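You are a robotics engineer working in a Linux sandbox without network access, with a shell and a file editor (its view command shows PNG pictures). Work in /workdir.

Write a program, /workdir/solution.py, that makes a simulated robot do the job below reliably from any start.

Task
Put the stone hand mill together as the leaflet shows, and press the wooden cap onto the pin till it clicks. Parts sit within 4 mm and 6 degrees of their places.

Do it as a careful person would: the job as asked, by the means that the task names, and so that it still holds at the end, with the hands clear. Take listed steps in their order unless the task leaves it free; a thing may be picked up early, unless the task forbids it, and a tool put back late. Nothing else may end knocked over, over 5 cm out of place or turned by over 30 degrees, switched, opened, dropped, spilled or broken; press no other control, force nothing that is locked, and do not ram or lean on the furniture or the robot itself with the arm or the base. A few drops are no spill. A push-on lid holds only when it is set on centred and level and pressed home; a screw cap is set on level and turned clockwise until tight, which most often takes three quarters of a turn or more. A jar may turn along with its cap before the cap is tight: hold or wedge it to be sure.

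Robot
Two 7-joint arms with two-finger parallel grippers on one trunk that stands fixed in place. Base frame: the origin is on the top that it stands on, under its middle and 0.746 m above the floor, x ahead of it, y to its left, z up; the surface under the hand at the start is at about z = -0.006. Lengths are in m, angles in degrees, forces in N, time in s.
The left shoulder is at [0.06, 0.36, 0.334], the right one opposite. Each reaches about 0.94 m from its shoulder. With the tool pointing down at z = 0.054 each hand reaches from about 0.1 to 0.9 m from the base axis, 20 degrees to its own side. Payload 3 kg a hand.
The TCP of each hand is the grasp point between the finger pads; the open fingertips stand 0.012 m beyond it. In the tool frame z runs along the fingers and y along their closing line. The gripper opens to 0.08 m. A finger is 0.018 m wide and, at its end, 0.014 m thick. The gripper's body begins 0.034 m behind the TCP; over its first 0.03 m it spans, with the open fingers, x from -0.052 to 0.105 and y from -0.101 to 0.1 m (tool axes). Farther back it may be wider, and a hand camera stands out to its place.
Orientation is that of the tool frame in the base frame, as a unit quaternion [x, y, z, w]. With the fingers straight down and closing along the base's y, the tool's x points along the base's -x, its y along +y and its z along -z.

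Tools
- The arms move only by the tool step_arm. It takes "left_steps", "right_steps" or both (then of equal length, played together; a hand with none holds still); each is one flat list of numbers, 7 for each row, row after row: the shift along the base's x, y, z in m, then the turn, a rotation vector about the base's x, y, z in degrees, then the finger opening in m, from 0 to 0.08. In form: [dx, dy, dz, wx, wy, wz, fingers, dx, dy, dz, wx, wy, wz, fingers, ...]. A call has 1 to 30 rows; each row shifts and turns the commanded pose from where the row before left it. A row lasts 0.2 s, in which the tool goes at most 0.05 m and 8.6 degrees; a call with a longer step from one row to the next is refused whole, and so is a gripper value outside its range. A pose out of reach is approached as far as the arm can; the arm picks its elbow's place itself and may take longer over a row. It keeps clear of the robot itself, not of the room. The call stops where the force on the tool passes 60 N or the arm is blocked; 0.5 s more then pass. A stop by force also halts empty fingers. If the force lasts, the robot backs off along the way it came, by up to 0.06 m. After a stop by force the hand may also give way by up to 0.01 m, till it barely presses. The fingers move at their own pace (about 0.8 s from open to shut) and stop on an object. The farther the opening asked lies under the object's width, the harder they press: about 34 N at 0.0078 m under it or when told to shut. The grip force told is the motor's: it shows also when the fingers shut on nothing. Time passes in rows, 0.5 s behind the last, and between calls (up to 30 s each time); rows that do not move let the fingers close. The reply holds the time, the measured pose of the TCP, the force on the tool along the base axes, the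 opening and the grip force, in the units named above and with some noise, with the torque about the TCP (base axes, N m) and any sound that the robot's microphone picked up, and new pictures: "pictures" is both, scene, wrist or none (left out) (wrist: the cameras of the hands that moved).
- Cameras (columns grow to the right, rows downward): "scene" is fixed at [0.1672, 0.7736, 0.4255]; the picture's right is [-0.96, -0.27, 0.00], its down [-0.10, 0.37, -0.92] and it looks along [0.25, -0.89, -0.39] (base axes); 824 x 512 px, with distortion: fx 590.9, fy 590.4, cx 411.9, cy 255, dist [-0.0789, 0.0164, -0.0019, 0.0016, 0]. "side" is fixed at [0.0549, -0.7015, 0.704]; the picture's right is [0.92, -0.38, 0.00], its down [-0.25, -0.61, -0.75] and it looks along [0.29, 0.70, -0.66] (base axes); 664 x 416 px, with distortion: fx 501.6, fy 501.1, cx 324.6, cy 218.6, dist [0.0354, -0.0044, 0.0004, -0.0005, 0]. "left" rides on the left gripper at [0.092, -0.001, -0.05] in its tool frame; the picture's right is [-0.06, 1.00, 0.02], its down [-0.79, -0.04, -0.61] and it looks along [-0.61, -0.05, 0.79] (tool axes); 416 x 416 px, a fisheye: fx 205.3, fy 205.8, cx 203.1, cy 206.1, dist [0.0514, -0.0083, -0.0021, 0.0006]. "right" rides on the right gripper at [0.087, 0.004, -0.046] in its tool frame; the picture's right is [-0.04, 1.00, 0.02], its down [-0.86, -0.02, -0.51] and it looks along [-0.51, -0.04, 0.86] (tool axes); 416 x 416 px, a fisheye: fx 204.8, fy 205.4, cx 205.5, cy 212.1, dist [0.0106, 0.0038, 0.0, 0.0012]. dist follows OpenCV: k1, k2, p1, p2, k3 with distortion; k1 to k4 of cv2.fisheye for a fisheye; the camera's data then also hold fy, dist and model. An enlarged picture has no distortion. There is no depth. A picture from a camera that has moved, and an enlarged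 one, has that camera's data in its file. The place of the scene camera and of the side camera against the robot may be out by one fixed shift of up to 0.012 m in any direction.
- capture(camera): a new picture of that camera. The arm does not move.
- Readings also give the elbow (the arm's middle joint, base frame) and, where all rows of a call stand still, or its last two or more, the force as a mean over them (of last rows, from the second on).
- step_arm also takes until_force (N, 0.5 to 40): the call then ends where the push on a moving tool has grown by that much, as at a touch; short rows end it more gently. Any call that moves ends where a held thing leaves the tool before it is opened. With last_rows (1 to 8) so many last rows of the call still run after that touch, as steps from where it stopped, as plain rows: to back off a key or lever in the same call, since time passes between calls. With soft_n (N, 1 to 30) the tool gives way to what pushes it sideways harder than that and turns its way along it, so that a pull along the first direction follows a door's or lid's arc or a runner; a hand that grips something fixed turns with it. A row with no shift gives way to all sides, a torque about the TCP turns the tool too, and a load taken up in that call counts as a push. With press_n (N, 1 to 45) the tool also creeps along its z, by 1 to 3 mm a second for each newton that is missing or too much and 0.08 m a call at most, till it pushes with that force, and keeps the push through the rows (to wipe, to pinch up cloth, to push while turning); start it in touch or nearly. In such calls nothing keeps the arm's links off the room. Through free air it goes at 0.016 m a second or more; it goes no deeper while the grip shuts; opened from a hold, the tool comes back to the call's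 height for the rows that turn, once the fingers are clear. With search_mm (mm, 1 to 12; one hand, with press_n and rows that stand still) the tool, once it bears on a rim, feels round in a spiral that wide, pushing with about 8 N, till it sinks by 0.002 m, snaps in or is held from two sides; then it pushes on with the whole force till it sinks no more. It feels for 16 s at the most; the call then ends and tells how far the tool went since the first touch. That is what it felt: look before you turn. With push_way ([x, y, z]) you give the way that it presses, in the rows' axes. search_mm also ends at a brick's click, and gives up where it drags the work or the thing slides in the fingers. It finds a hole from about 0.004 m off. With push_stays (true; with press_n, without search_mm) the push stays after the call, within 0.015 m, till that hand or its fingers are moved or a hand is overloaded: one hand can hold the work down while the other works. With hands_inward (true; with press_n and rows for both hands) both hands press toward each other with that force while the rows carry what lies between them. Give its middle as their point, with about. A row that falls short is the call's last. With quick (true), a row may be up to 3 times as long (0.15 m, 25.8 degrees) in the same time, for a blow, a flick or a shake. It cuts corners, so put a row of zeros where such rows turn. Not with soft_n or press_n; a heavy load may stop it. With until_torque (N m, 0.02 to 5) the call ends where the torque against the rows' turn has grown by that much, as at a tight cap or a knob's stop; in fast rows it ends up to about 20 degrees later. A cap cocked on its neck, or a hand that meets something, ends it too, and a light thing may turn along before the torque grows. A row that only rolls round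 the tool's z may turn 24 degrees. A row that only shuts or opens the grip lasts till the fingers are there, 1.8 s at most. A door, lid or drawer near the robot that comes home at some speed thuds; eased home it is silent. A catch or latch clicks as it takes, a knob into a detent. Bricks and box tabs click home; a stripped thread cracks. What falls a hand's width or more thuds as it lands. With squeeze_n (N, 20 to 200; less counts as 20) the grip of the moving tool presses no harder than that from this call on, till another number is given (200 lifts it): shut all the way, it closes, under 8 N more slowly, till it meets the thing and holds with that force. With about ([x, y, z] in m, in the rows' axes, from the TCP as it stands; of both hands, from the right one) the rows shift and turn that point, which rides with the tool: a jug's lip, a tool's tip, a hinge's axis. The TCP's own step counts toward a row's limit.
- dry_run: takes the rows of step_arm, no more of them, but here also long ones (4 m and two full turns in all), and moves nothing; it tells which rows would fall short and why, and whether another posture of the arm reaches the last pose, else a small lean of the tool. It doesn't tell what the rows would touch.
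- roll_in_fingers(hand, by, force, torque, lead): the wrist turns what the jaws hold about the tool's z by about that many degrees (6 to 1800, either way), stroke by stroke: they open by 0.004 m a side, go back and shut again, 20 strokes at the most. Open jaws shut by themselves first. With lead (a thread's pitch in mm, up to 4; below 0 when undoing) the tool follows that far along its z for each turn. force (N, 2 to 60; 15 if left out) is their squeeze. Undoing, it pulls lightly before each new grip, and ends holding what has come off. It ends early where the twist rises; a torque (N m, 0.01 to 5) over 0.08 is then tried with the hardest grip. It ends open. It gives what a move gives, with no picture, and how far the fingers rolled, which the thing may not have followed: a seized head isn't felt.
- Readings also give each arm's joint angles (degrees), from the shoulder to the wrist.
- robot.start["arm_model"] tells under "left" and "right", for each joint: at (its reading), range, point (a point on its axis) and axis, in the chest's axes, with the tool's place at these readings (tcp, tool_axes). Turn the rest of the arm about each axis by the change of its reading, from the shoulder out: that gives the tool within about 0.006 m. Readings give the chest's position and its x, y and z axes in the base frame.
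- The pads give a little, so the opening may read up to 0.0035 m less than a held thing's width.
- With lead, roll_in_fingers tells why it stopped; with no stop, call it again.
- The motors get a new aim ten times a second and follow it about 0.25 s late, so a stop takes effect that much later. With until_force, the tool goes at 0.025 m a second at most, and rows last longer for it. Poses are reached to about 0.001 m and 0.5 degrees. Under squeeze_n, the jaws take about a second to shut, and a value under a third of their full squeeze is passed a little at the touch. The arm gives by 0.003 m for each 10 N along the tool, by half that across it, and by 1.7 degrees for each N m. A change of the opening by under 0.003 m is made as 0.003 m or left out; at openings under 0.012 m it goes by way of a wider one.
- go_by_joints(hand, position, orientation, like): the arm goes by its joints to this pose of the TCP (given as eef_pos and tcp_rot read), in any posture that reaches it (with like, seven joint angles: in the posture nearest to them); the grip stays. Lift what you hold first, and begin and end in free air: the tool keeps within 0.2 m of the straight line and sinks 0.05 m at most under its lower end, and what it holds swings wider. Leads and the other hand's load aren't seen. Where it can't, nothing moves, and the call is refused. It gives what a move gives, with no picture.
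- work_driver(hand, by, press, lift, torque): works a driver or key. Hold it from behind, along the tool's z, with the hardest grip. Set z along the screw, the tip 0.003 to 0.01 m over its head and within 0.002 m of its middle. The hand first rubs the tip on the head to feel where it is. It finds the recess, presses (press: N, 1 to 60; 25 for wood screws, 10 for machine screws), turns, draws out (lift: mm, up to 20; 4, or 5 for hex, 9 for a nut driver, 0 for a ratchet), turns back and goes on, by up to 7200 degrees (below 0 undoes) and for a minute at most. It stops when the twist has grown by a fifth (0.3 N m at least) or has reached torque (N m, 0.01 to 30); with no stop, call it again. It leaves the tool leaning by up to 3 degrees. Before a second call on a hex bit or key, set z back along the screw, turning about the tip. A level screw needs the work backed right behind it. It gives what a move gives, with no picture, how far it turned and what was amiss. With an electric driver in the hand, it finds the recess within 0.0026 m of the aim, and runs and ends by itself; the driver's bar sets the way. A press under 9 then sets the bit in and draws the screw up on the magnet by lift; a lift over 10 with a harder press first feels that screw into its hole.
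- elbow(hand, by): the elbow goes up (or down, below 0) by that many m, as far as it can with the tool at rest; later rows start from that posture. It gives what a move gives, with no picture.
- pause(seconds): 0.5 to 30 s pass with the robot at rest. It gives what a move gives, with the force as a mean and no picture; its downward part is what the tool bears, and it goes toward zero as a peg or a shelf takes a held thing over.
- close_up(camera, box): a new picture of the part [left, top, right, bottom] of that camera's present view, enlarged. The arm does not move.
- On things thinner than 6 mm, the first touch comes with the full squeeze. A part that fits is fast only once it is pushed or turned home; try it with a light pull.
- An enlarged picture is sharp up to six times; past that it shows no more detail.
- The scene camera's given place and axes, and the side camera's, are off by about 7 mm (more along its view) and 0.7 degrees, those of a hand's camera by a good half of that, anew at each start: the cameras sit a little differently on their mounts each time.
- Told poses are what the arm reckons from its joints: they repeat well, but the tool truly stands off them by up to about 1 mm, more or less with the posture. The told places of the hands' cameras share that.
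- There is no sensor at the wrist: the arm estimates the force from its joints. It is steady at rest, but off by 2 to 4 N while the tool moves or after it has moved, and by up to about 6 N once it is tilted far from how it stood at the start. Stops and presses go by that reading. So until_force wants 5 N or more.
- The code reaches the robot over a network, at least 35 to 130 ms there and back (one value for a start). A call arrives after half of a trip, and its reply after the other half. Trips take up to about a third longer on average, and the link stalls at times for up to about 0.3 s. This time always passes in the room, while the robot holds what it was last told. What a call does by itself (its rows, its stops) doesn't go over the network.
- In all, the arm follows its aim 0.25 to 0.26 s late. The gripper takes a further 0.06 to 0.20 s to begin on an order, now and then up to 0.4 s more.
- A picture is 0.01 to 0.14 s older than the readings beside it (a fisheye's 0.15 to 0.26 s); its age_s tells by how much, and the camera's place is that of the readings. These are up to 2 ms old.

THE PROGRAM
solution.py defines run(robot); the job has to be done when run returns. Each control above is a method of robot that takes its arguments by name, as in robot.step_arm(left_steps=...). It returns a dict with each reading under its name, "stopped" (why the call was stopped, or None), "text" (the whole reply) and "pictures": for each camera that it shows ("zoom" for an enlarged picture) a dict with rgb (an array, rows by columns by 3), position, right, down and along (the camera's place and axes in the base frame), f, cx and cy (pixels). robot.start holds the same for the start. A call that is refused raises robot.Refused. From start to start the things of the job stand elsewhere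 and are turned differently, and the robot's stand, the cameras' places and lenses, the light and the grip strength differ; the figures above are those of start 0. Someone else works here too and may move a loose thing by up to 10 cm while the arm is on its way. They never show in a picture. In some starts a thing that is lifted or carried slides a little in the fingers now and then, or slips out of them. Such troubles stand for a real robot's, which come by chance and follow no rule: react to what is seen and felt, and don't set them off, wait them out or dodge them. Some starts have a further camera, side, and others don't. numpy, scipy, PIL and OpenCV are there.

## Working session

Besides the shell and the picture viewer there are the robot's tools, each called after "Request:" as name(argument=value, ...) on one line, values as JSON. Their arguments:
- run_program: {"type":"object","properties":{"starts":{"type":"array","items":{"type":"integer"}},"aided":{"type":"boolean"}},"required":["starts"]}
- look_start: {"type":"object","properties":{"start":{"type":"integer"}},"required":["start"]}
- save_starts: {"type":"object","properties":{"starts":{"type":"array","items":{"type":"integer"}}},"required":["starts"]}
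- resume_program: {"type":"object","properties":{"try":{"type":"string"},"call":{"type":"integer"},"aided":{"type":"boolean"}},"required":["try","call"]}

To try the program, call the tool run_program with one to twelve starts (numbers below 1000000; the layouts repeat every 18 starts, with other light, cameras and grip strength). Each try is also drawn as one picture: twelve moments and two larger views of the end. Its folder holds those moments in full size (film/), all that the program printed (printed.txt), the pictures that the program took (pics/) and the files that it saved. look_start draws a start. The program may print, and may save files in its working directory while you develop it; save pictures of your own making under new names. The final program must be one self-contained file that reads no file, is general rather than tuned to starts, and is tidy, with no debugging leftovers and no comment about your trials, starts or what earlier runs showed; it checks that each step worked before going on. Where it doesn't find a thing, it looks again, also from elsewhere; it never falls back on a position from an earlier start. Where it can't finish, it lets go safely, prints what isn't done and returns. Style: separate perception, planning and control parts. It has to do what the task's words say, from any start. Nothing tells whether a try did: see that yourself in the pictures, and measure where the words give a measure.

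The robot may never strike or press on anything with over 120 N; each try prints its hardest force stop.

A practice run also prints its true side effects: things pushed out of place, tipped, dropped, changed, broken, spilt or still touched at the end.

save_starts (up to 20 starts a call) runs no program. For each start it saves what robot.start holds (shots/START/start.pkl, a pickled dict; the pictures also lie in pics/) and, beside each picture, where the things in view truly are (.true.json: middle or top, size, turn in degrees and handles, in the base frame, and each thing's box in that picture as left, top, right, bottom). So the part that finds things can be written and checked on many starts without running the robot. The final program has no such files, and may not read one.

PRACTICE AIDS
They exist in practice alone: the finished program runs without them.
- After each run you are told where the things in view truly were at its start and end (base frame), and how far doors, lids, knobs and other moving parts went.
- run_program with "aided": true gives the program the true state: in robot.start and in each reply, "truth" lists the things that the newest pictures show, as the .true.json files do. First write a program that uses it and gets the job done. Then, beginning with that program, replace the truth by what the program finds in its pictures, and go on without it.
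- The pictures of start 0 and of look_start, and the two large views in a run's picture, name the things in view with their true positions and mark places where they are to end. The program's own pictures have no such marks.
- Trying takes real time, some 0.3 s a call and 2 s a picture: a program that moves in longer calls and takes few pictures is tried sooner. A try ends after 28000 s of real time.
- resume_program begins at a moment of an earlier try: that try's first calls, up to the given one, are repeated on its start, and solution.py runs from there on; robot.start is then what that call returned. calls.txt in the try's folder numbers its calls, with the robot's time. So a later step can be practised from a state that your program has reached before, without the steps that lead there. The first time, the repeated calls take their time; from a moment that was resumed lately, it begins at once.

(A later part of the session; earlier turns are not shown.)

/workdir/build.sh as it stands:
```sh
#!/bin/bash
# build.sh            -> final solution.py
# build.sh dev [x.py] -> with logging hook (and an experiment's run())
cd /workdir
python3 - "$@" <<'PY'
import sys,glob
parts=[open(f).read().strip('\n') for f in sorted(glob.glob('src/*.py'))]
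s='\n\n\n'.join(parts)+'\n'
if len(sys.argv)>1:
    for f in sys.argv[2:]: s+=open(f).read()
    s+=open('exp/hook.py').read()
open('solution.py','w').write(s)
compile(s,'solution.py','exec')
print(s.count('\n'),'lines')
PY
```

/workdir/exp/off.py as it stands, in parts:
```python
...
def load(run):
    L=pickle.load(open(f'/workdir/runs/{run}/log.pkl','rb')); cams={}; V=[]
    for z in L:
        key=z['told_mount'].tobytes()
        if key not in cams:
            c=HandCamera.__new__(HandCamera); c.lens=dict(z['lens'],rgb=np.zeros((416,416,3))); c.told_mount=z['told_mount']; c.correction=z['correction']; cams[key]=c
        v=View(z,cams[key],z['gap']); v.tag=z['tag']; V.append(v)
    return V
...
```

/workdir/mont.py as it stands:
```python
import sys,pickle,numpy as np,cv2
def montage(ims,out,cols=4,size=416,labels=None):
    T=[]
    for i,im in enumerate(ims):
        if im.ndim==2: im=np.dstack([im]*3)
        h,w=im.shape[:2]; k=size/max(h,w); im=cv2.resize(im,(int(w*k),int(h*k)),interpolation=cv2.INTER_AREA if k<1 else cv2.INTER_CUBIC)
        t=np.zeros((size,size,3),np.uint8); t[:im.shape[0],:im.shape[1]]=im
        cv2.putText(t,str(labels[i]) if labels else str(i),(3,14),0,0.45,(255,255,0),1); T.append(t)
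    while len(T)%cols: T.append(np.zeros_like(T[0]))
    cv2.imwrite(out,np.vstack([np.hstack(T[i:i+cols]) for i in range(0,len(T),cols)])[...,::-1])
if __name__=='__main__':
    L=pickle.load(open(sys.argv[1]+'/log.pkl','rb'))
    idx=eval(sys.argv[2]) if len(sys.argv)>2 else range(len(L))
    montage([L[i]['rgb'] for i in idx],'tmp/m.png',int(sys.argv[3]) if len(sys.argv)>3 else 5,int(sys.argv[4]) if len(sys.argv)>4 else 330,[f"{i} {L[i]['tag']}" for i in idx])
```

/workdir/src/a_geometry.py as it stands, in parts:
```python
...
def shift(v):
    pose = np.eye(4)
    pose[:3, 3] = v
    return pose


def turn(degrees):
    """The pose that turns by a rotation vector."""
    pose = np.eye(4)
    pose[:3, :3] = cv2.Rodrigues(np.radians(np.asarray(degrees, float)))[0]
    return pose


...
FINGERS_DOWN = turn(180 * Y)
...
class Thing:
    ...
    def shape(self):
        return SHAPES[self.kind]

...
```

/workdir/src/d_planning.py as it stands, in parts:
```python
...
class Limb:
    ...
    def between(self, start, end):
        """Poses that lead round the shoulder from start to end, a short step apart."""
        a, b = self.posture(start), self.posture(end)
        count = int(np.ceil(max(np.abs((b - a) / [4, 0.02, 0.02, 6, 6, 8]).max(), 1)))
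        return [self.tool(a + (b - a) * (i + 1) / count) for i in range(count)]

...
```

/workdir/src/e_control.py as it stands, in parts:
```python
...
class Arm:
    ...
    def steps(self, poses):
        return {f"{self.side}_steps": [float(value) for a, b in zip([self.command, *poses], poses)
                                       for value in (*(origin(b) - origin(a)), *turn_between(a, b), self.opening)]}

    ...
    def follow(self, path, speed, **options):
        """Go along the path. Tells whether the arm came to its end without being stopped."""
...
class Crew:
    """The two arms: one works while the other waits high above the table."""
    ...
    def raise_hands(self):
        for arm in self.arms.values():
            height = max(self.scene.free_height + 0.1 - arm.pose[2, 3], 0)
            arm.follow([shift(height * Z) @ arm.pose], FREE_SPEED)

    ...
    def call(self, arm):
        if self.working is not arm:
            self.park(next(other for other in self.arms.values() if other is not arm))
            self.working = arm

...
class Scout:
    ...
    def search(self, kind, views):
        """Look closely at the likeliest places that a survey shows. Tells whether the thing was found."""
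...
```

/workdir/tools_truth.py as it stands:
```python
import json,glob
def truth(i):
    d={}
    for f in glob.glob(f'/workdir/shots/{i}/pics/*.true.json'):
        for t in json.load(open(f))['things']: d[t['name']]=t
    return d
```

```bash
cd /workdir && cat src/f_*.py; cat exp/trace.py
```

```text
@dataclass(frozen=True)
class Stroke:
    """How a part goes in (mm): its way from the first touch, how short of home it is let go,
    how much shorter it may stop, and the push (N) that ends the stroke."""
    way: float
    short: float
    allowance: float
    force: float = 8


STROKES = {"pin": Stroke(24, 0.5, 12), "stone": Stroke(47.6, 0, 3, force=25), "bridge": Stroke(27.6, 3.5, 3),
           "cap": Stroke(9, 0, 5), "handle": Stroke(24.3, 0.5, 3.5)}


class Fitter:
    """Picks the parts up and puts them in their places."""

    def __init__(self, crew):
        self.crew, self.scene = crew, crew.scene

    def go(self, arm, goal):
        if not self.crew.travel(arm, goal):
            raise Trouble(f"the {arm.side} arm cannot get to its work")

    def workable(self, thing, goals, most_lean=90):
        """The best plan that its arm proves able to carry out; None if there is none."""
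        refused = []
        while len(refused) < 20:
            plan = best_plan(self.scene, self.crew.limbs, thing, goals, refused, most_lean)
            if plan is None:
                break
            arm = self.crew.arms[plan.side]
            self.crew.call(arm)
            points = arm.limb.points(plan.grip.opening)
            end = plan.goal.pose @ inverse(thing.pose) @ plan.grip.tool
            there = route(self.scene, arm.limb, arm.pose, plan.grip.tool, points)
            onward = route(self.scene, arm.limb, plan.grip.tool, end, points)
            if not (there and arm.can_follow(there)):
                refused.append((plan.side, plan.grip.tool))
            elif not (onward and arm.can_follow(there + onward)):
                refused.append((plan.side, end))
            else:
                return plan
        return None

    def confirm(self, arm, thing, tolerance):
        """Check from where the hand is that the part still lies in its place."""
        view = arm.look(thing.surface(), 0.012)
        seen = track(thing, view, self.scene.others(thing.kind))
        if seen.score < 0.4 or length(seen.middle - thing.middle) > tolerance:
            raise Trouble(f"the {thing.kind} is no longer where it was")
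        return seen

    def pick(self, arm, thing, grip):
        hold = inverse(thing.pose) @ grip.tool
        tips = apply(grip.tool, finger_points(round(grip.opening, 3)))[:, 2].min()
        above = shift((thing.surface()[:, 2].max() + 0.012 - tips) * Z)
        arm.opening = grip.opening
        self.go(arm, above @ grip.tool)
        thing = self.confirm(arm, thing, 6 * MM)
        arm.glide(above @ thing.pose @ hold)
        if not arm.creep([thing.pose @ hold]) and not arm.is_at(thing.pose @ hold, 1.5 * MM):
            raise Trouble(f"the fingers met something beside the {thing.kind}")
        thing = self.confirm(arm, thing, 3 * MM)
        arm.set_fingers(0)
        if not 0.6 * grip.width < arm.gap < grip.width + 2.5 * MM:
            arm.set_fingers(grip.opening)
            raise Trouble(f"the fingers did not close on the {thing.kind}")
        arm.load, arm.load_gap = thing.moved(inverse(arm.pose)), arm.gap
        del self.scene.things[thing.kind]
        arm.rise(0.03)
        self.check_load(arm)

    def check_load(self, arm):
        """See how the part sits in the fingers."""
        view = arm.look(apply(arm.pose, arm.load.surface()), 0.008)
        held = find_held(arm.load.moved(view.tool), view, self.scene.others())
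        if held.score < 0.35:
            raise Trouble(f"the {held.kind} cannot be made out in the fingers")
        arm.load = held.moved(inverse(view.tool))

    def release(self, arm):
        """Open the fingers a little and draw them up clear of the part."""
        thing, arm.load = arm.load.moved(arm.pose), None
        self.scene.add(thing)
        if thing.kind == "stone":
            arm.opening = arm.gap + 3.5 * MM
            outward = unit((origin(arm.pose) - thing.middle) * (X + Y))
            arm.play([shift(outward * MM) @ arm.command] * 4)
        else:
            arm.set_fingers(arm.gap + 10 * MM)
        tips = apply(arm.pose, finger_points(round(arm.gap, 3)))[:, 2].min()
        arm.rise(0.012, 2 * TOUCH_SPEED)
        arm.rise(max(thing.surface()[:, 2].max() - tips, 0.02))

    def set_down(self, arm, goal):
        """Put the held part down on the table."""
        self.go(arm, shift(0.02 * Z) @ goal.pose @ inverse(arm.load.pose))
        self.check_load(arm)
        tool = goal.pose @ inverse(arm.load.pose)
        arm.glide(shift(0.012 * Z) @ tool)
        arm.creep([tool], 20 if goal.kind == "stone" else 6)
        self.release(arm)

    def put_away(self, arm):
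        """Get rid of the held part: on a free spot of the table, or else on whatever lies below it."""
        held = arm.load.moved(arm.pose)
        goals = [goal for goal, _ in staging_poses(self.scene, {arm.side: arm.limb}, held)[-1]]
        tools = [goal.pose @ inverse(arm.load.pose) for goal in goals]
        costs = [posture_cost(arm.limb, tool) + crowding_cost(self.scene, arm.limb, tool, arm.gap + 0.01, goal)
                 for goal, tool in zip(goals, tools)]
        for i in np.argsort(costs)[:10]:
            if costs[i] < np.inf and self.crew.travel(arm, shift(0.02 * Z) @ tools[i]):
                self.set_down(arm, goals[i])
                return
        arm.creep([shift((self.scene.table - apply(arm.pose, arm.points())[:, 2].min()) * Z) @ arm.command])
        self.release(arm)

    def sight(self, arm, kind):
        """Measure, past the held part, the things that are to take it."""
        scene = self.scene
        held = arm.load.moved(arm.pose)
        for name in {"pin": ["base"], "stone": ["base"], "bridge": ["stone", "pin"], "cap": ["pin"],
                     "handle": ["stone"]}[kind]:
            thing = scene.things[name]
            if name == "pin":
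                view = arm.look(thing.on_axis(PIN_SHOULDER)[None], 0.022)
            else:
                view = arm.look(thing.surface(), 0.004)
            seen = track(thing, view, [held, *scene.others(name)])
            if seen.score < 0.4:
                raise Trouble(f"the {name} is not where it was")
            scene.add(seen)

    def way_in(self, arm, goal):
        """The tool poses that lead the held part from just above its first touch to its place."""
        stroke, short = STROKES[goal.kind].way, STROKES[goal.kind].short
        tool = goal.pose @ inverse(arm.load.pose)
        up = goal.mm * Z
        if goal.kind == "stone":
            outward = unit((origin(tool) - goal.middle) * (X + Y)) * MM
            offsets = [4 * outward + (stroke + 3) * up, 4 * outward + 8 * up, 0.8 * outward]
        elif goal.kind in ("bridge", "cap"):
            to_tip = (self.scene.things["pin"].on_axis(PIN_LENGTH) - goal.middle) * (X + Y)
            offsets = [to_tip + (stroke + 3) * up, to_tip + (stroke - 7) * up]
            offsets += [(SLOT_DEPTH + 3) * up, short * up] if goal.kind == "bridge" else []
        else:
            offsets = [(stroke + 3) * up, short * up]
        return [shift(offset) @ tool for offset in offsets]

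    def insert(self, arm, goal):
        """Lead the held part into its place and let it go; where it catches, look again and feel for the way."""
        kind, stroke = goal.kind, STROKES[goal.kind]
        variant = inverse(self.scene.seat(kind)) @ goal.pose
        for attempt in range(4):
            entry = self.way_in(arm, goal)[0]
            aside = unit((goal.middle - origin(entry @ arm.camera.mount)) * (X + Y))
            self.go(arm, shift(0.012 * Z + (0.04 if kind == "stone" else 0.015) * aside) @ entry)
            self.sight(arm, kind)
            self.check_load(arm)
            goal = goal.at(self.scene.seat(kind) @ variant)
            entry, *way = self.way_in(arm, goal)
            arm.glide(entry)
            arm.creep(way, stroke.force)
            if attempt and kind != "stone" and arm.pose[2, 3] - way[-1][2, 3] > stroke.allowance * MM:
                arm.stay(3, press_n=8, search_mm=4, push_way=[0, 0, -1])
                arm.creep([shift(min(way[-1][2, 3] - arm.pose[2, 3], 0) * Z) @ arm.command], 6)
            if arm.pose[2, 3] - way[-1][2, 3] < stroke.allowance * MM:
                self.release(arm)
                return
            arm.rise(entry[2, 3] - arm.pose[2, 3] + 5 * MM)
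        raise Trouble(f"the {kind} does not go into its place")

    def advance(self, kind):
        """Put the part in its place, or else on the table in a handier attitude. Tells which it was."""
        thing = self.scene.things[kind]
        lifted = shift(STROKES[kind].short * thing.mm * Z)
        plan = self.workable(thing, [(goal.moved(lifted), 0) for goal in self.scene.seated_poses(thing)], 47)
        if plan:
            self.pick(self.crew.arms[plan.side], thing, plan.grip)
            self.insert(self.crew.arms[plan.side], plan.goal.moved(inverse(lifted)))
            return True
        for goals in staging_poses(self.scene, self.crew.limbs, thing):
            plan = self.workable(thing, goals)
            if plan:
                self.pick(self.crew.arms[plan.side], thing, plan.grip)
                self.set_down(self.crew.arms[plan.side], plan.goal)
                return False
        raise Trouble(f"there is no way to take hold of the {kind}")

    def press_cap(self):
        """Press the cap home with shut fingers, harder and harder till it clicks."""
        cap = self.scene.things["cap"]
        top = cap.on_axis(cap.shape.height)
        for arm, twist in itertools.product(self.crew.nearest_first(top), (0, 50, -50)):
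            tool = shift(top + FINGERTIP * Z) @ turn((arm.limb.bearing(top) + twist) * Z) @ FINGERS_DOWN
            arm.opening = 0
            if self.crew.travel(arm, shift(8 * MM * Z) @ tool):
                break
        else:
            raise Trouble("no hand can get above the cap")
        if arm.creep([shift(-0.012 * Z) @ tool]):
            raise Trouble("the fingers did not meet the cap")
        for force in (18, 32, 45):
            arm.stay(6, press_n=force)
            if self.crew.heard_click():
                break
        else:
            arm.follow([shift(-3 * MM * Z) @ arm.command], TOUCH_SPEED / 4, until_force=7)
        arm.rise(0.03)


class Job:
    """Takes the leaflet's steps in their order and sees that each has worked before the next."""

    MOST_ROUNDS = 24

    def __init__(self, robot):
        self.crew = Crew(robot)
        self.scene, self.scout, self.fitter = self.crew.scene, Scout(self.crew), Fitter(self.crew)
        self.stock_taken = self.cap_pressed = self.in_doubt = False

    def open_steps(self):
        return [kind for kind in SEATS if not self.scene.is_seated(kind) or (kind == "cap" and not self.cap_pressed)]

    def free_hands(self):
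        for arm in self.crew.arms.values():
            if arm.load:
                self.fitter.put_away(arm)

    def do_step(self, kind):
        if not self.stock_taken:
            self.crew.raise_hands()
            self.scout.take_stock()
            self.stock_taken, self.in_doubt = True, False
        if self.in_doubt or kind not in self.scene.things:
            self.free_hands()
            self.scout.locate(kind)
            self.scout.review()
            self.in_doubt = False
        elif kind == "cap" and self.scene.is_capped():
            self.fitter.press_cap()
            self.cap_pressed = True
            self.scout.review()
        elif self.fitter.advance(kind):
            self.scout.review()
        else:
            self.scout.locate(kind)

    def assemble(self):
        for _ in range(self.MOST_ROUNDS):
            if not self.open_steps():
                return
            try:
                self.do_step(self.open_steps()[0])
            except Trouble as trouble:
                print(f"Trouble: {trouble}.")
                self.in_doubt = True

    def withdraw(self):
        try:
            self.free_hands()
            for arm in self.crew.arms.values():
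                self.crew.park(arm)
        except Trouble as trouble:
            print(f"Trouble: {trouble}.")

    def report(self):
        for kind in self.open_steps():
            print(f"Not done: the {kind} is not home.")
        if not self.open_steps():
            print("The mill is assembled" + ("." if self.crew.heard_click() else ", but the cap was not heard to click."))


def run(robot):
    job = Job(robot)
    job.assemble()
    job.withdraw()
    job.report()


# ---- dev trace ----
import re as _re, time as _time
np.set_printoptions(suppress=True, linewidth=200, precision=1)
_T = open('trace.txt', 'w')
_CLK = [0, 0]
def _say(*a): print(f'[{_CLK[0]:.0f}s c{_CLK[1]} p{len(_LOG) - 1}]', *a, file=_T, flush=True)
def _d(t):
    if isinstance(t, Thing): return f"{t.kind}({t.middle * 1e3} y{heading(t.pose[:3, 0]):.0f} t{t.tilt:.1f} q{t.score:.2f})"
    if isinstance(t, Plan): return f"Plan({t.side} cost {t.cost:.1f} grip {t.grip.cost:.1f} lean {angle_between(axis(t.grip.tool), -Z):.0f} -> {_d(t.goal)})"
    if isinstance(t, Arm): return t.side
    if isinstance(t, list) and t and isinstance(t[0], Thing): return ' '.join(_d(x) for x in t)
    if isinstance(t, (str, bool, np.bool_, float, type(None))): return str(t)
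    return '.'
def _wrap(owner, name, before=False):
    f = owner[name] if isinstance(owner, dict) else getattr(owner, name)
    def g(*a, **k):
        if before: _say('>', name, *[x for x in map(_d, a) if x != '.'])
        t0 = _time.process_time(); r = f(*a, **k)
        if not before and not any(fr.name == 'identify' for fr in _tb.extract_stack()):
            _say(' ', name, _d(r), f'{_time.process_time() - t0:.1f}s')
            for x in a:
                for v in (x if isinstance(x, list) else [x]):
                    if isinstance(v, View) and isinstance(r, Thing): _LOG[v.index].setdefault('fits', []).append((r.kind, r.pose, r.scale, r.score))
        return r
    if isinstance(owner, dict): owner[name] = g
    else: setattr(owner, name, g)
for _n in ('identify', 'refine', 'candidates', 'measure_base', 'find_board', 'find_held', 'track'):
    if _n in globals(): _wrap(globals(), _n)
for _c in (Scout, Fitter):
    for _n in list(vars(_c)):
        if _n in ('workable', 'choose'): _wrap(_c, _n)
        elif not _n.startswith('_') and _n not in ('aim', 'go', 'way_in', 'close_views', 'confirm', 'check_load', 'inspect'): _wrap(_c, _n, True)
_play = Arm.play
def _p(self, rows, **o):
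    start = origin(self.command).copy()
    try: _play(self, rows, **o)
    finally:
        r = self.reply; _CLK[0] = r['clock']
        extra = ' '.join(l for l in r['text'].split('\n') if not l.startswith(('left', 'right', 'chest', 'clock', 'truth', 'stops so')))
        asked = origin(rows[-1]) - start; err = origin(self.pose) - start - asked
        if o or extra or length(err) > 0.002 or self.load or length(asked) < 0.003:
            _say('   ', self.side[0], o or '', 'ask', asked * 1e3, 'err', err * 1e3, 'z', round(self.pose[2, 3] * 1e3, 1), 'F', self.force, 'gap', round(self.gap * 1e3, 1), extra.replace('the force on the tool changed by as much as was asked', 'force').split('; the commanded')[0][:230])
Arm.play = _p
_ci = Crew.__init__
class _Counting:
    def __init__(s, r): s._r = r; s.q = {}
    def __getattr__(s, n):
        x = getattr(s._r, n)
        if n in ('start', 'Refused'): return x
        def g(**k):
            _CLK[1] += 1; r = x(**k)
            if n == 'dry_run' and 'fall short' in r['text']: _say('    dry:', r['text'][:5], r['text'].split('(', 1)[1][:110].replace('\n', ' '), s.q.get(r['text'].split()[0]))
            for sd in ('left', 'right'):
                if sd + '_joint angles' in r: s.q[sd] = np.round(r[sd + '_joint angles']).astype(int).tolist()
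            return r
        return g
Crew.__init__ = lambda self, robot: _ci(self, _Counting(robot))
Trouble.__init__ = lambda self, m: (_say('!!', m), Exception.__init__(self, m))[1]
```

```bash
cd /workdir; ls exp runs shots | head -120; cat exp/off.py; cat exp/hook.py; cat exp/lay.py; cat exp/e9.py
```

```text
exp:
aid.py
cal.py
e1.py
e2.py
e3.py
e4.py
e5.py
e6.py
e7.py
e8.py
e9.py
hook.py
lay.py
leaf.py
lib0.py
meas.py
meas2.py
off.py
room.py
shape.py
shape2.py
show.py
t1.py
t2.py
t3.py
trace.py

runs:
002_start5
004_start0
005_start0
006_start0
007_start15
007_start2
007_start20
007_start27
007_start9
008_start15
008_start2
009_start13
009_start17
010_start18
010_start23
010_start9
011_start19
011_start21
011_start22
011_start24
011_start25
011_start27
011_start28
011_start29
011_start30
011_start31
011_start32
011_start35
012_start18
013_start18
014_start18
015_start18
015_start19
015_start20
017_start19
017_start20
017_start21
017_start22
017_start23
017_start24

shots:
0
1
10
11
12
13
14
15
16
17
18
19
2
20
21
22
23
24
25
26
27
28
29
3
30
31
32
33
34
35
36
37
4
5
6
7
8
9
import sys,pickle,time,glob; sys.path.insert(0,'/workdir')
exec('\n'.join(open(f).read() for f in sorted(glob.glob('/workdir/src/*.py'))))
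from mont import montage
from tools_truth import truth
np.set_printoptions(suppress=True,linewidth=200,precision=4)
def draw(view,things,obs=(),k=2):
    im=view.picture['rgb'].astype(np.float32); im=np.clip(im*(120/np.median(im.mean(2)+1))**0.7,0,255).astype(np.uint8)
    im=cv2.resize(im,None,fx=k,fy=k,interpolation=cv2.INTER_CUBIC)
    for t in things:
        p,_=visible_outline(t,view,[o for o in obs if o is not t])
        for u in view.project(p): cv2.circle(im,tuple(np.round(((u+.5)*k-.5)*8).astype(int)),8,(0,255,0),-1,cv2.LINE_AA,3)
    return im
def desc(t): return 'None' if t is None else f"{t.kind} o={np.round(origin(t.pose)*1e3,1)} mid={np.round(t.middle*1e3,1)} yaw={heading(t.pose[:3,0]):.1f} tilt={t.tilt:.1f} s={t.scale:.4f} score={t.score:.2f}"
def load(run):
    L=pickle.load(open(f'/workdir/runs/{run}/log.pkl','rb')); cams={}; V=[]
    for z in L:
        key=z['told_mount'].tobytes()
        if key not in cams:
            c=HandCamera.__new__(HandCamera); c.lens=dict(z['lens'],rgb=np.zeros((416,416,3))); c.told_mount=z['told_mount']; c.correction=z['correction']; cams[key]=c
        v=View(z,cams[key],z['gap']); v.tag=z['tag']; V.append(v)
    return V
def tr(i): return {k.split()[-1] if 'board' not in k else k.split()[0]:v for k,v in truth(i%18).items()}


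# ---- dev hook ----
import pickle as _pickle, traceback as _tb, time as _time
_LOG = []
TAG = ['']
_vi = View.__init__
def _init(self, picture, camera, gap):
    _vi(self, picture, camera, gap)
    self.index = len(_LOG)
    _LOG.append(dict(picture, gap=gap, cam=camera, tag=TAG[0] or '/'.join(f.name for f in _tb.extract_stack()[-5:-2])))
View.__init__ = _init
_run = run
def run(robot):
    t0 = _time.process_time()
    try:
        _run(robot)
    except Exception as e:
        open('crash.txt', 'w').write(_tb.format_exc()); print('CRASH', repr(e))
    finally:
        for z in _LOG:
            c = z.pop('cam'); z['told_mount'] = c.told_mount; z['correction'] = c.correction
            z['lens'] = {k: v for k, v in c.lens.items() if k != 'rgb'}
        _pickle.dump(_LOG, open('log.pkl', 'wb'))
        print('pictures', len(_LOG), 'cpu', round(_time.process_time() - t0))
exec(open('exp/off.py').read())
ims=[]
for n in range(18):
    T=truth(n); S=pickle.load(open(f'shots/{n}/start.pkl','rb')); out=[]
    im=np.full((560,560,3),255,np.uint8)
    px=lambda p:(int(200-p[1]*620),int(500-p[0]*620))
    for c,r in (((0.06,-0.36),0.075),((0.06,-0.36),0.29),((0,0),0.05)): cv2.circle(im,px(c),int(r*620),(150,150,150),1)
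    for k,v in T.items():
        c=np.array(v['centre']); R=turn(v['yaw']*Z)[:2,:2]; s=np.array(v['size'][:2])/2
        col={'bridge':(200,0,0),'handle':(0,150,0),'cap':(0,0,0),'pin':(0,0,255)}.get(k.split()[-1],(120,120,120))
        if k.split()[-1] in('base','millstone','cap','pin'): cv2.circle(im,px(c),int(s[0]*620),col,2)
        else: cv2.polylines(im,[np.array([px(c[:2]+R@(s*q)) for q in ((1,1),(1,-1),(-1,-1),(-1,1))])],True,col,2)
        if k.split()[-1] in ('bridge','handle','cap','pin'):
            d=c[:2]-[0.06,-0.36]; out.append(f"{k.split()[-1][:3]} r{length(d)*1e3:.0f}"+(f" a{abs(wrap(2*(v['yaw']-heading(d)))/2):.0f} t{v['tilt']}/{truth(n+18).get(k,{}).get('tilt')}" if 'bridge' in k or v['tilt']>20 else ''))
    L=T['hand mill leaflet']['centre']
    print(n,' | '.join(out),'leaf',L[:2],'base y',T['stone mill base']['centre'][1],'hands',np.round(S['left_eef_pos'],2),np.round(S['right_eef_pos'],2)); ims.append(im)
montage(ims,'tmp/m.png',6,280)


def run(robot):
    np.set_printoptions(suppress=True, linewidth=200, precision=2, floatmode='fixed')
    crew = Crew(robot); arm = crew.arms['right']; crew.scene.table=-0.1
    crew.call(arm)
    goal = shift([0.26, 0, 0.2]) @ turn(30*Z) @ FINGERS_DOWN
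    arm.follow(arm.limb.between(arm.pose, shift(0.12*Z)@goal)+[goal], 0.2)
    rng = np.random.default_rng(0)
    cmd = origin(arm.pose).copy()
    def go(steps, tag):
        nonlocal cmd
        before = origin(arm.pose).copy()
        arm.play([[*s, 0, 0, 0, 0.05] for s in steps]); d = np.sum(steps, 0); cmd = cmd + d
        print(tag, 'ask', d*1e3, 'vs cumulative', (origin(arm.pose)-cmd)*1e3, 'vs measured', (origin(arm.pose)-before-d)*1e3, 'rot', turn_between(goal, arm.pose))
    def wait():
        before = origin(arm.pose).copy(); arm.read(robot.pause(seconds=2)); print('   pause moved', (origin(arm.pose)-before)*1e3)
    wait()
    for i in range(4): go([0*Z]*2, 'zero')
    for i in range(12): go([0.0002*X], 'tiny')
    wait()
    for i in range(8): go([-0.0005*Y], 'half')
    wait()
    for i in range(6):
        d = unit(rng.normal(size=3))*0.01; go([d/2]*2, 'cm'); wait(); go([0*Z]*5, '  zero')
    for i in range(6):
        d = unit(rng.normal(size=3))*0.01; go([d*k for k in (0.3,0.3,0.2,0.1,0.05,0.03,0.02,0,0,0)], 'ease')
    for i in range(6):
        d = unit(rng.normal(size=3))*0.01
        P = [0*Z, d/2] + [d + r*MM*np.array([np.cos(a), np.sin(a), 0.7*np.cos(a+1)]) for r, a in zip(np.linspace(2, 0, 12), np.arange(12)*np.pi/2)]+[d]
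        go(list(np.diff(P, axis=0)), 'dither')
    for i in range(6):
        go([0.005*Z]*4, 'up'); go([-0.0016*Z]*10, 'down');  go([-0.001*Z]*4, 'down')
```

```bash
cd /workdir && python3 -c "
import pickle,json,numpy as np
np.set_printoptions(precision=4,suppress=True)
s=pickle.load(open('shots/0/start.pkl','rb'))
print(s.keys())
print(json.dumps(s['arm_model']))
print(s['text'][:1500])
"; cat shots/0/pics/000_scene.true.json | head -80
```

```text
dict_keys(['stopped', 'text', 'clock', 'left_eef_pos', 'left_tcp_rot', 'left_wrist_force', 'left_moment', 'left_finger_gap', 'left_gripper_force', 'left_joint angles', 'left_elbow', 'right_eef_pos', 'right_tcp_rot', 'right_wrist_force', 'right_moment', 'right_finger_gap', 'right_gripper_force', 'right_joint angles', 'right_elbow', 'chest position', 'chest axes', 'pictures', 'arm_model'])
{"left": {"at": [18.93, -3.98, 4.81, 126.97, 0.38, 56.99, 23.54], "range": [[-164.0, 164.0], [-99.0, 99.0], [-164.0, 164.0], [6.0, 174.0], [-164.0, 164.0], [-33.0, 179.0], [-209.0, 119.0]], "point": [[0.06, 0.36, 0.0], [0.06, 0.36, 0.0], [0.0392, 0.3671, 0.3153], [0.1146, 0.334, 0.321], [0.4509, 0.1871, 0.181], [0.4509, 0.1871, 0.181], [0.5316, 0.152, 0.0741]], "axis": [[0.0, 0.0, -1.0], [0.3244, 0.9459, 0.0], [0.0657, -0.0225, -0.9976], [0.4023, 0.9155, 0.0058], [-0.7691, 0.3345, 0.5446], [0.399, 0.9169, 0.0002], [-0.0003, -0.0001, 1.0]], "slides": [false, false, false, false, false, false, false], "tcp": [0.5316, 0.152, -0.0259], "tool_axes": [[-1.0, -0.0004, -0.0003], [-0.0004, 1.0, 0.0001], [0.0003, 0.0001, -1.0]]}, "right": {"at": [2.55, -23.25, 3.92, 142.75, 1.75, 60.5, 5.28], "range": [[-164.0, 164.0], [-99.0, 99.0], [-164.0, 164.0], [6.0, 174.0], [-164.0, 164.0], [-33.0, 179.0], [-209.0, 119.0]], "point": [[0.06, -0.36, 0.0], [0.06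, -0.36, 0.0], [-0.0646, -0.3655, 0.2904], [0.0107, -0.3565, 0.3229], [0.3836, -0.3195, 0.2053], [0.3836, -0.3195, 0.2053], [0.4712, -0.3115, 0.0982]], "axis": [[0.0, 0.0, 1.0], [-0.0444, 0.999, 0.0], [-0.3943, -0.0175, 0.9188], [-0.1071, 0.9939, -0.027], [0.8664, 0.08, -0.493], [-0.0922, 0.9957, -0.0005], [-0.0006, -0.0005, -1.0]], "slides": [false, false, false, false, false, false, false], "tcp": [0.4711, -0.3115, -0.0018], "tool_axes": [[-1.0, -0.0002, 0.0006], [-0.0002, 1.0, -0.0005], [-0.0006, -0.0005, -1.0]]}}
clock: 0.0
left_eef_pos: [0.5315, 0.1521, 0.3081]
left_tcp_rot: [0.0, 1.0, 0.0, 0.0]
left_wrist_force: [0.0, 0.0, 0.0]
left_moment: [0.0, 0.0, 0.0]
left_finger_gap: 0.08
left_gripper_force: 0.0
left_joint angles: [18.9, -4.0, 4.8, 127.0, 0.4, 57.0, 23.5]
left_elbow: [0.1151, 0.334, 0.6549]
right_eef_pos: [0.4709, -0.3115, 0.3321]
right_tcp_rot: [0.0, 1.0, 0.0, 0.0]
right_wrist_force: [0.0, 0.0, 0.0]
right_moment: [0.0, 0.0, 0.0]
right_finger_gap: 0.08
right_gripper_force: 0.1
right_joint angles: [2.5, -23.2, 3.9, 142.7, 1.7, 60.5, 5.3]
right_elbow: [0.011, -0.3571, 0.657]
chest position: [0.0001, 0.0, 0.3338]
chest axes: [[1.0, 0.0001, 0.0], [-0.0001, 1.0, 0.0], [0.0, 0.0, 1.0]]
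{"time_s": 0.0, "things": [{"name": "stone mill base", "centre": [0.261, -0.005, 0.023], "size": [0.206, 0.206, 0.057], "yaw": -85.0, "tilt": 0, "foot_top_z": [-0.006, 0.051], "box": [422, 263, 567, 347]}, {"name": "steel pivot pin", "centre": [0.331, -0.197, 0.036], "size": [0.014, 0.014, 0.064], "yaw": 139.0, "tilt": 0, "foot_top_z": [0.004, 0.068], "box": [467, 219, 475, 249]}, {"name": "upper millstone", "centre": [0.307, 0.229, 0.019], "size": [0.136, 0.136, 0.029], "yaw": 143.0, "tilt": 0, "foot_top_z": [0.005, 0.034], "box": [360, 344, 485, 436]}, {"name": "wooden bridge", "centre": [0.407, -0.369, 0.003], "size": [0.082, 0.02, 0.018], "yaw": -65.0, "tilt": 0, "foot_top_z": [-0.006, 0.012], "box": [440, 209, 458, 230]}, {"name": "wooden mill handle", "centre": [0.267, -0.362, 0.039], "size": [0.026, 0.026, 0.09], "yaw": 145.0, "tilt": 0, "foot_top_z": [-0.006, 0.085], "box": [512, 187, 527, 233]}, {"name": "wooden pin cap", "centre": [0.423, -0.252, 0.005], "size": [0.026, 0.026, 0.022], "yaw": -35.0, "tilt": 0, "foot_top_z": [-0.006, 0.016], "box": [420, 231, 434, 245]}, {"name": "hand mill leaflet", "centre": [0.569, -0.028, 0.127], "size": [0.42, 0.193, 0.265], "yaw": -86.0, "tilt": 0, "foot_top_z": [-0.006, 0.26], "box": [183, 96, 394, 357]}, {"name": "beech socket board", "centre": [0.289, -0.243, 0.006], "size": [0.177, 0.177, 0.024], "yaw": -87.0, "tilt": 0, "foot_top_z": [-0.006, 0.018], "box": [442, 227, 547, 276]}, {"name": "square beech board", "centre": [0.271, 0.211, -0.001], "size": [0.179, 0.179, 0.01], "yaw": -92.0, "tilt": 0, "foot_top_z": [-0.006, 0.005], "box": [354, 342, 545, 469]}]}
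```

```bash
cd /workdir && python3 exp/lay.py
```

```text
0 pin r316 | bri r347 a64 t0/0 | han r207 | cap r379 leaf [0.569, -0.028] base y -0.005 hands [0.53 0.15 0.31] [ 0.47 -0.31  0.33]
1 pin r391 | bri r398 a13 t8/8 | han r215 | cap r169 leaf [0.584, 0.128] base y 0.097 hands [0.52 0.34 0.35] [ 0.54 -0.1   0.29]
2 pin r350 | bri r286 a59 t0/0 | han r239 | cap r221 leaf [0.558, 0.044] base y 0.055 hands [0.47 0.25 0.29] [ 0.63 -0.19  0.27]
3 pin r337 | bri r178 a52 t11/11 | han r369 | cap r342 leaf [0.544, 0.009] base y 0.014 hands [0.58 0.31 0.27] [ 0.57 -0.15  0.33]
4 pin r326 | bri r296 a67 t8/8 | han r185 | cap r329 leaf [0.515, 0.085] base y 0.12 hands [0.52 0.37 0.31] [ 0.49 -0.    0.34]
5 pin r318 | bri r347 a86 t90/90 | han r384 | cap r285 leaf [0.53, 0.037] base y 0.0 hands [0.5  0.18 0.35] [ 0.64 -0.22  0.3 ]
6 pin r335 | bri r191 a77 t31/90 | han r395 | cap r184 leaf [0.611, 0.006] base y -0.027 hands [0.63 0.18 0.34] [ 0.59 -0.22  0.31]
7 pin r318 | bri r387 a56 t90/90 | han r185 | cap r277 leaf [0.551, -0.003] base y 0.066 hands [0.57 0.31 0.33] [ 0.61 -0.15  0.28]
8 pin r368 | bri r272 a2 t0/0 | han r244 | cap r175 leaf [0.616, 0.004] base y -0.033 hands [0.55 0.21 0.27] [ 0.48 -0.3   0.3 ]
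9 pin r351 | bri r192 a15 t0/0 | han r366 | cap r303 leaf [0.6, -0.007] base y -0.003 hands [0.55 0.22 0.3 ] [ 0.55 -0.17  0.31]
10 pin r318 | bri r276 a10 t0/0 | han r155 a40 t86/86 | cap r329 leaf [0.603, -0.1] base y -0.088 hands [0.65 0.15 0.35] [ 0.47 -0.31  0.36]
11 pin r375 | bri r363 a84 t15/15 | han r299 | cap r155 leaf [0.604, -0.012] base y 0.01 hands [0.54 0.26 0.35] [ 0.55 -0.23  0.31]
12 pin r397 | bri r454 a66 t0/0 | han r206 a25 t86/86 | cap r383 leaf [0.584, 0.145] base y 0.05 hands [0.55 0.32 0.3 ] [ 0.48 -0.19  0.25]
13 pin r296 | bri r368 a35 t31/18 | han r301 | cap r140 leaf [0.573, 0.026] base y 0.031 hands [0.52 0.19 0.26] [ 0.54 -0.26  0.3 ]
14 pin r301 | bri r183 a19 t8/8 | han r406 | cap r318 leaf [0.564, 0.022] base y 0.018 hands [0.53 0.36 0.24] [ 0.61 -0.21  0.31]
15 pin r342 | bri r258 a57 t0/0 | han r192 | cap r332 leaf [0.585, -0.014] base y 0.037 hands [0.61 0.29 0.31] [ 0.55 -0.25  0.29]
16 pin r389 | bri r245 a82 t11/11 | han r280 | cap r446 leaf [0.586, 0.076] base y 0.065 hands [0.57 0.34 0.3 ] [ 0.51 -0.12  0.35]
17 pin r264 | bri r219 a28 t0/0 | han r318 | cap r285 leaf [0.558, -0.29] base y -0.225 hands [ 0.59 -0.11  0.27] [ 0.4  -0.53  0.32]
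```

View /workdir/tmp/m.png

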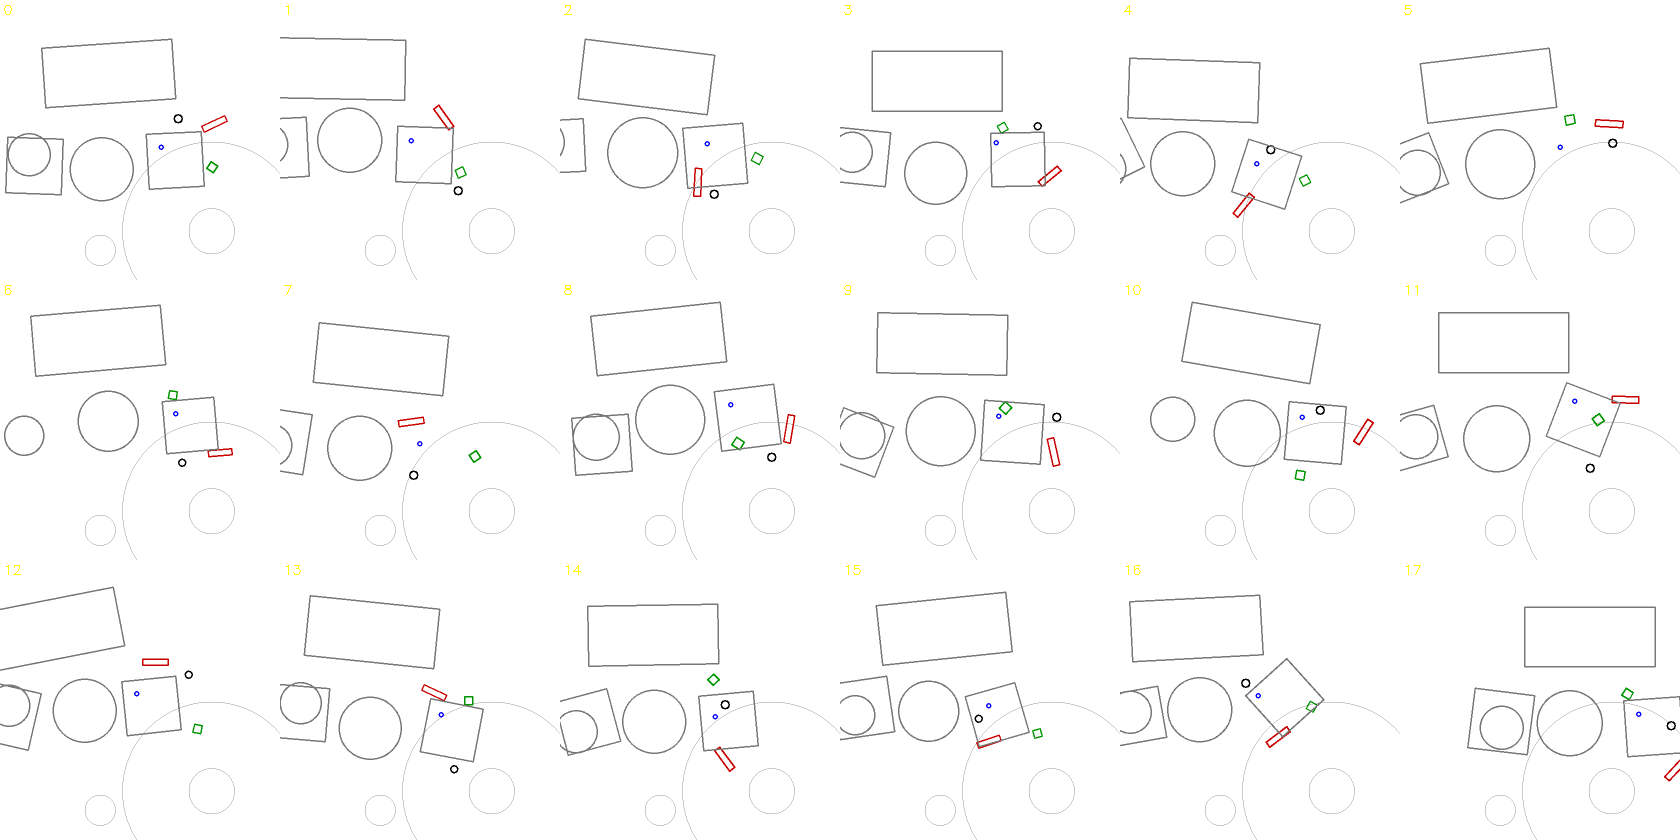

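```bash
cd /workdir && ls runs/017_start22 runs/017_start22/film | head -40; grep -h "dry:" runs/017_start2*/trace.txt | sed 's/^[^]]*\]//' | cut -c1-170 | sed 's/[0-9.]\+/N/g' | sort | uniq -c | sort -rn | head -12; python3 -c "
from mont import montage
import cv2,glob
f=sorted(glob.glob('runs/017_start19/film/*'))
print(cv2.imread(f[0]).shape)
ims=[cv2.imread(x)[...,::-1] for x in ['shots/6/pics/000_scene.png',f[7],f[10],f[3]]]
import numpy as np
ims=[cv2.resize(i,(700,int(700*i.shape[0]/i.shape[1]))) for i in ims]
h=max(i.shape[0] for i in ims); ims=[np.pad(i,((0,h-i.shape[0]),(0,0),(0,0))) for i in ims]
cv2.imwrite('tmp/m.png',np.vstack([np.hstack(ims[:2]),np.hstack(ims[2:])])[...,::-1])
"
```

```text
runs/017_start22:
calls.txt
film
film.png
log.pkl
pics
printed.txt
solution.py
trace.txt

runs/017_start22/film:
00_0s.png
01_73s.png
02_225s.png
03_433s.png
04_751s.png
05_1140s.png
06_1567s.png
07_2373s.png
08_2772s.png
09_3244s.png
10_3993s.png
11_4525s.png
     33      dry: right row N: the arm would meet the robot's body; short by N m and N degrees; another posture of the arm reac [-N, -N, N, N, N, N, N]
     13      dry: right row N: joint N, N at its end (N is at the shoulder); short by N m and N degrees; another posture of the [N, -N, -N, N, -N, N, N]
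     12      dry: left  row N: the arm would meet the robot's body; short by N m and N degrees; no clear posture reaches the la [-N, -N, N, N, N, N, -N]
      6      dry: left  row N: the arm would meet the robot's body; short by N m and N degrees; no clear posture reaches the las [N, N, -N, N, N, N, -N]
      5      dry: right row N: joint N, N at its end (N is at the shoulder); short by N m and N degrees; another posture of the  [N, -N, -N, N, -N, N, N]
      5      dry: left  row N: the arm would meet the robot's body; short by N m and N degrees; no clear posture reaches the las [N, -N, -N, N, -N, N, N]
      5      dry: left  row N: the arm would meet the robot's body; short by N m and N degrees; no clear posture reaches the la [N, N, -N, N, N, N, -N]
      4      dry: right row N: the arm would meet the robot's body; short by N m and N degrees; another posture of the arm reach [-N, -N, N, N, N, N, N]
      4      dry: left  row N: the arm would meet the robot's body; short by N m and N degrees; no clear posture reaches the las [N, N, -N, N, N, N, N]
      3      dry: right row N: the arm would meet the robot's body; short by N m and N degrees; another posture of the arm reac [-N, -N, N, N, N, N, -N]
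      3      dry: left  row N: the arm would meet the robot's body; short by N m and N degrees; no clear posture reaches the la [-N, -N, N, N, N, N, N]
      2      dry: right row N: the arm would meet the robot's body; short by N m and N degrees; no clear posture reaches the la [-N, N, N, N, -N, N, N]
(400, 640, 3)
```

View /workdir/tmp/m.png

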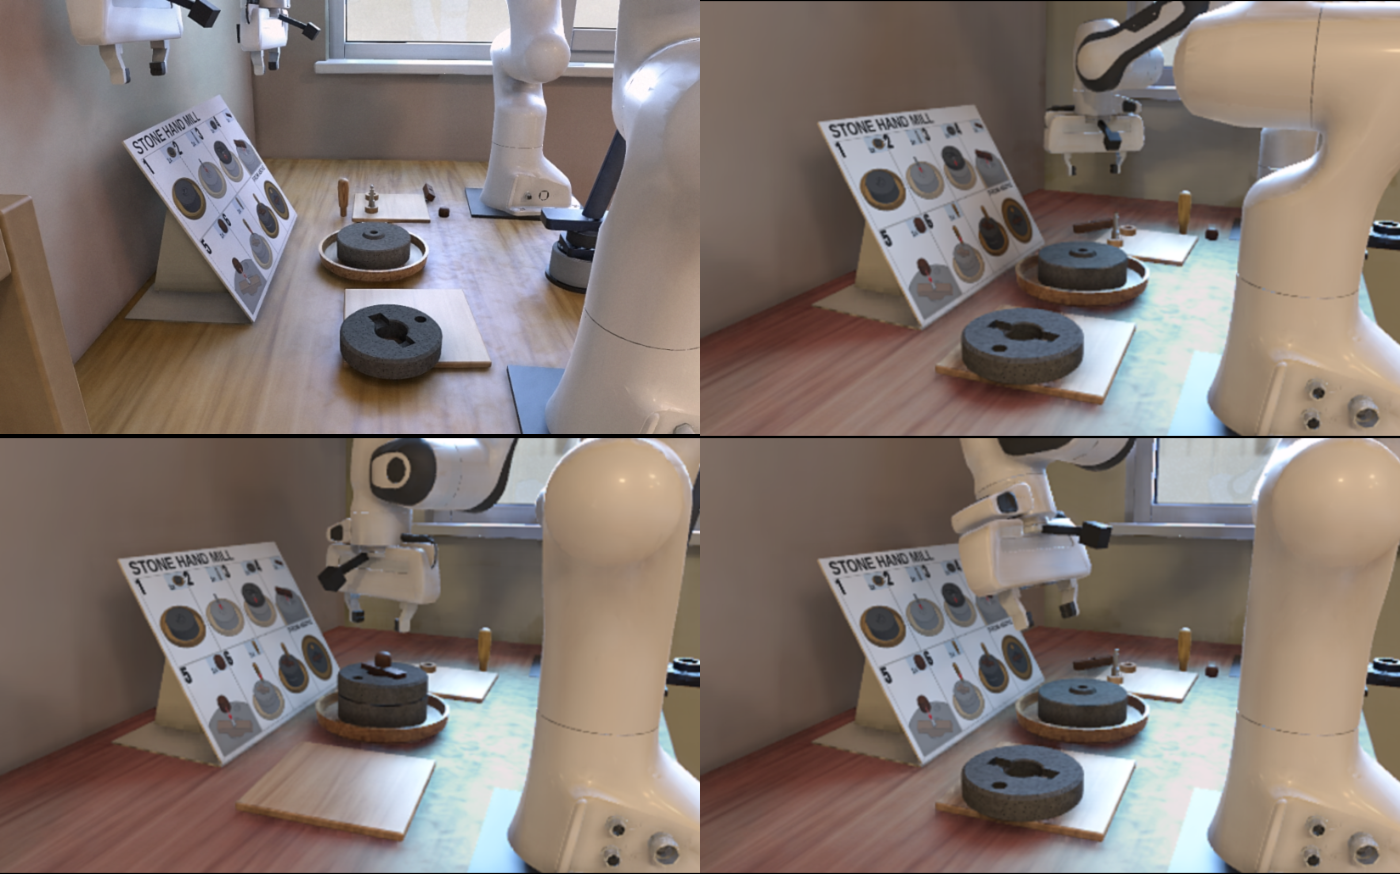

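```bash
cd /workdir && cat > exp/e10.py <<'EOF'


def run(robot):
    np.set_printoptions(suppress=True, linewidth=200, precision=2, floatmode='fixed')
    F = open('out.txt', 'w')
    def say(*a): print(*a, file=F, flush=True)
    crew = Crew(robot); R, L = crew.arms['right'], crew.arms['left']
    crew.raise_hands(); crew.call(R)
    def limit(arm, lead, poses):
        lead = lead[::-1][::max(len(lead) // 5 + 1, 1)][::-1]
        r = robot.dry_run(**arm.steps(lead + poses))
        t = r['text']
        m = re.search(r'row (\d+): ([^;]*);[^;]*;([^)]*)', t)
        if not m: return len(poses), 'ok', r
        why = m.group(2).replace('the arm would meet', '').replace(' at its end (1 is at the shoulder)', '').replace("the robot's ", '')
        return int(m.group(1)) - 1 - len(lead), why.strip(), r
    rs = np.arange(0.33, 0.095, -0.01)
    first = True
    for z in (0.01, 0.07, 0.14):
        for twist in (0, 45, 90, 180, -90):
            row = []
            for lean in (0, 10, 20, 30, 40, 50):
                poses = [shift([0.06 + r, -0.36, z]) @ turn(lean * Y) @ turn(twist * Z) @ FINGERS_DOWN for r in rs]
                i, why, r = limit(R, R.limb.between(R.pose, poses[0]), poses)
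                if first: say({k: v for k, v in r.items()}); first = False
                row.append(f"L{lean}:{rs[i - 1] if i > 0 else 9:.2f} {why}")
            say('z', z, 'tw', twist, ' | '.join(row))
    xs = np.arange(0.33, 0.095, -0.01)
    parks = {'fwd': shift([0.44, -0.36, 0.58]) @ FINGERS_DOWN,
             'right30': shift([0.06 + 0.33, -0.36 - 0.12, 0.66]) @ turn(-20 * Z) @ FINGERS_DOWN,
             'left': shift([0.06 + 0.2, -0.36 + 0.3, 0.72]) @ turn(56 * Z) @ FINGERS_DOWN}
    for name, park in parks.items():
        R.follow(R.limb.between(R.pose, park), 0.2)
        say(name, R.reply['right_joint angles'], R.reply['right_elbow'], R.reply['stopped'])
        for yaw in (-45, -90, -135, -180):
            row = []
            for y in (-0.08, -0.2, -0.27, -0.33, -0.39):
                poses = [shift([x, y, 0.01]) @ turn(yaw * Z) @ FINGERS_DOWN for x in xs]
                i, why, r = limit(L, L.limb.between(L.pose, shift([0.4, 0.1, 0.1]) @ FINGERS_DOWN) + L.limb.between(shift([0.4, 0.1, 0.1]) @ FINGERS_DOWN, poses[0]), poses)
                row.append(f"y{y}:{xs[i - 1] if i > 0 else 9:.2f} {why}")
            say('  yaw', yaw, ' | '.join(row))
EOF
./build.sh dev exp/e10.py
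```

```text
1837 lines
```

Request:
run_program(starts=[10], aided=true)

```text
start 10: the program ran to its end; ended at 38 s after 159 calls; force stops 0; side effects: none; picture: runs/018_start10/film.png
truly, at the start (base frame, m): stone mill base middle [0.312, -0.088, 0.026], turned -93.0 degrees; steel pivot pin middle [0.363, -0.265, 0.04], turned 126.0 degrees; upper millstone middle [0.358, 0.152, 0.021], turned -26.0 degrees; wooden bridge middle [0.316, -0.463, 0.006], turned -32.0 degrees; wooden mill handle middle [0.177, -0.259, 0.009], turned 81.0 degrees; wooden pin cap middle [0.387, -0.323, 0.018], turned -103.0 degrees; hand mill leaflet middle [0.603, -0.1, 0.129], turned -100.0 degrees; beech socket board middle [0.313, -0.307, 0.009], turned -95.0 degrees
truly, at the end (base frame, m): stone mill base middle [0.312, -0.088, 0.026], turned -93.0 degrees; steel pivot pin middle [0.363, -0.265, 0.04], turned 126.0 degrees; upper millstone middle [0.358, 0.152, 0.021], turned -26.0 degrees; wooden bridge middle [0.316, -0.463, 0.006], turned -32.0 degrees; wooden mill handle middle [0.177, -0.259, 0.009], turned 81.0 degrees; wooden pin cap middle [0.387, -0.323, 0.018], turned -103.0 degrees
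pictures 0 cpu 1
```

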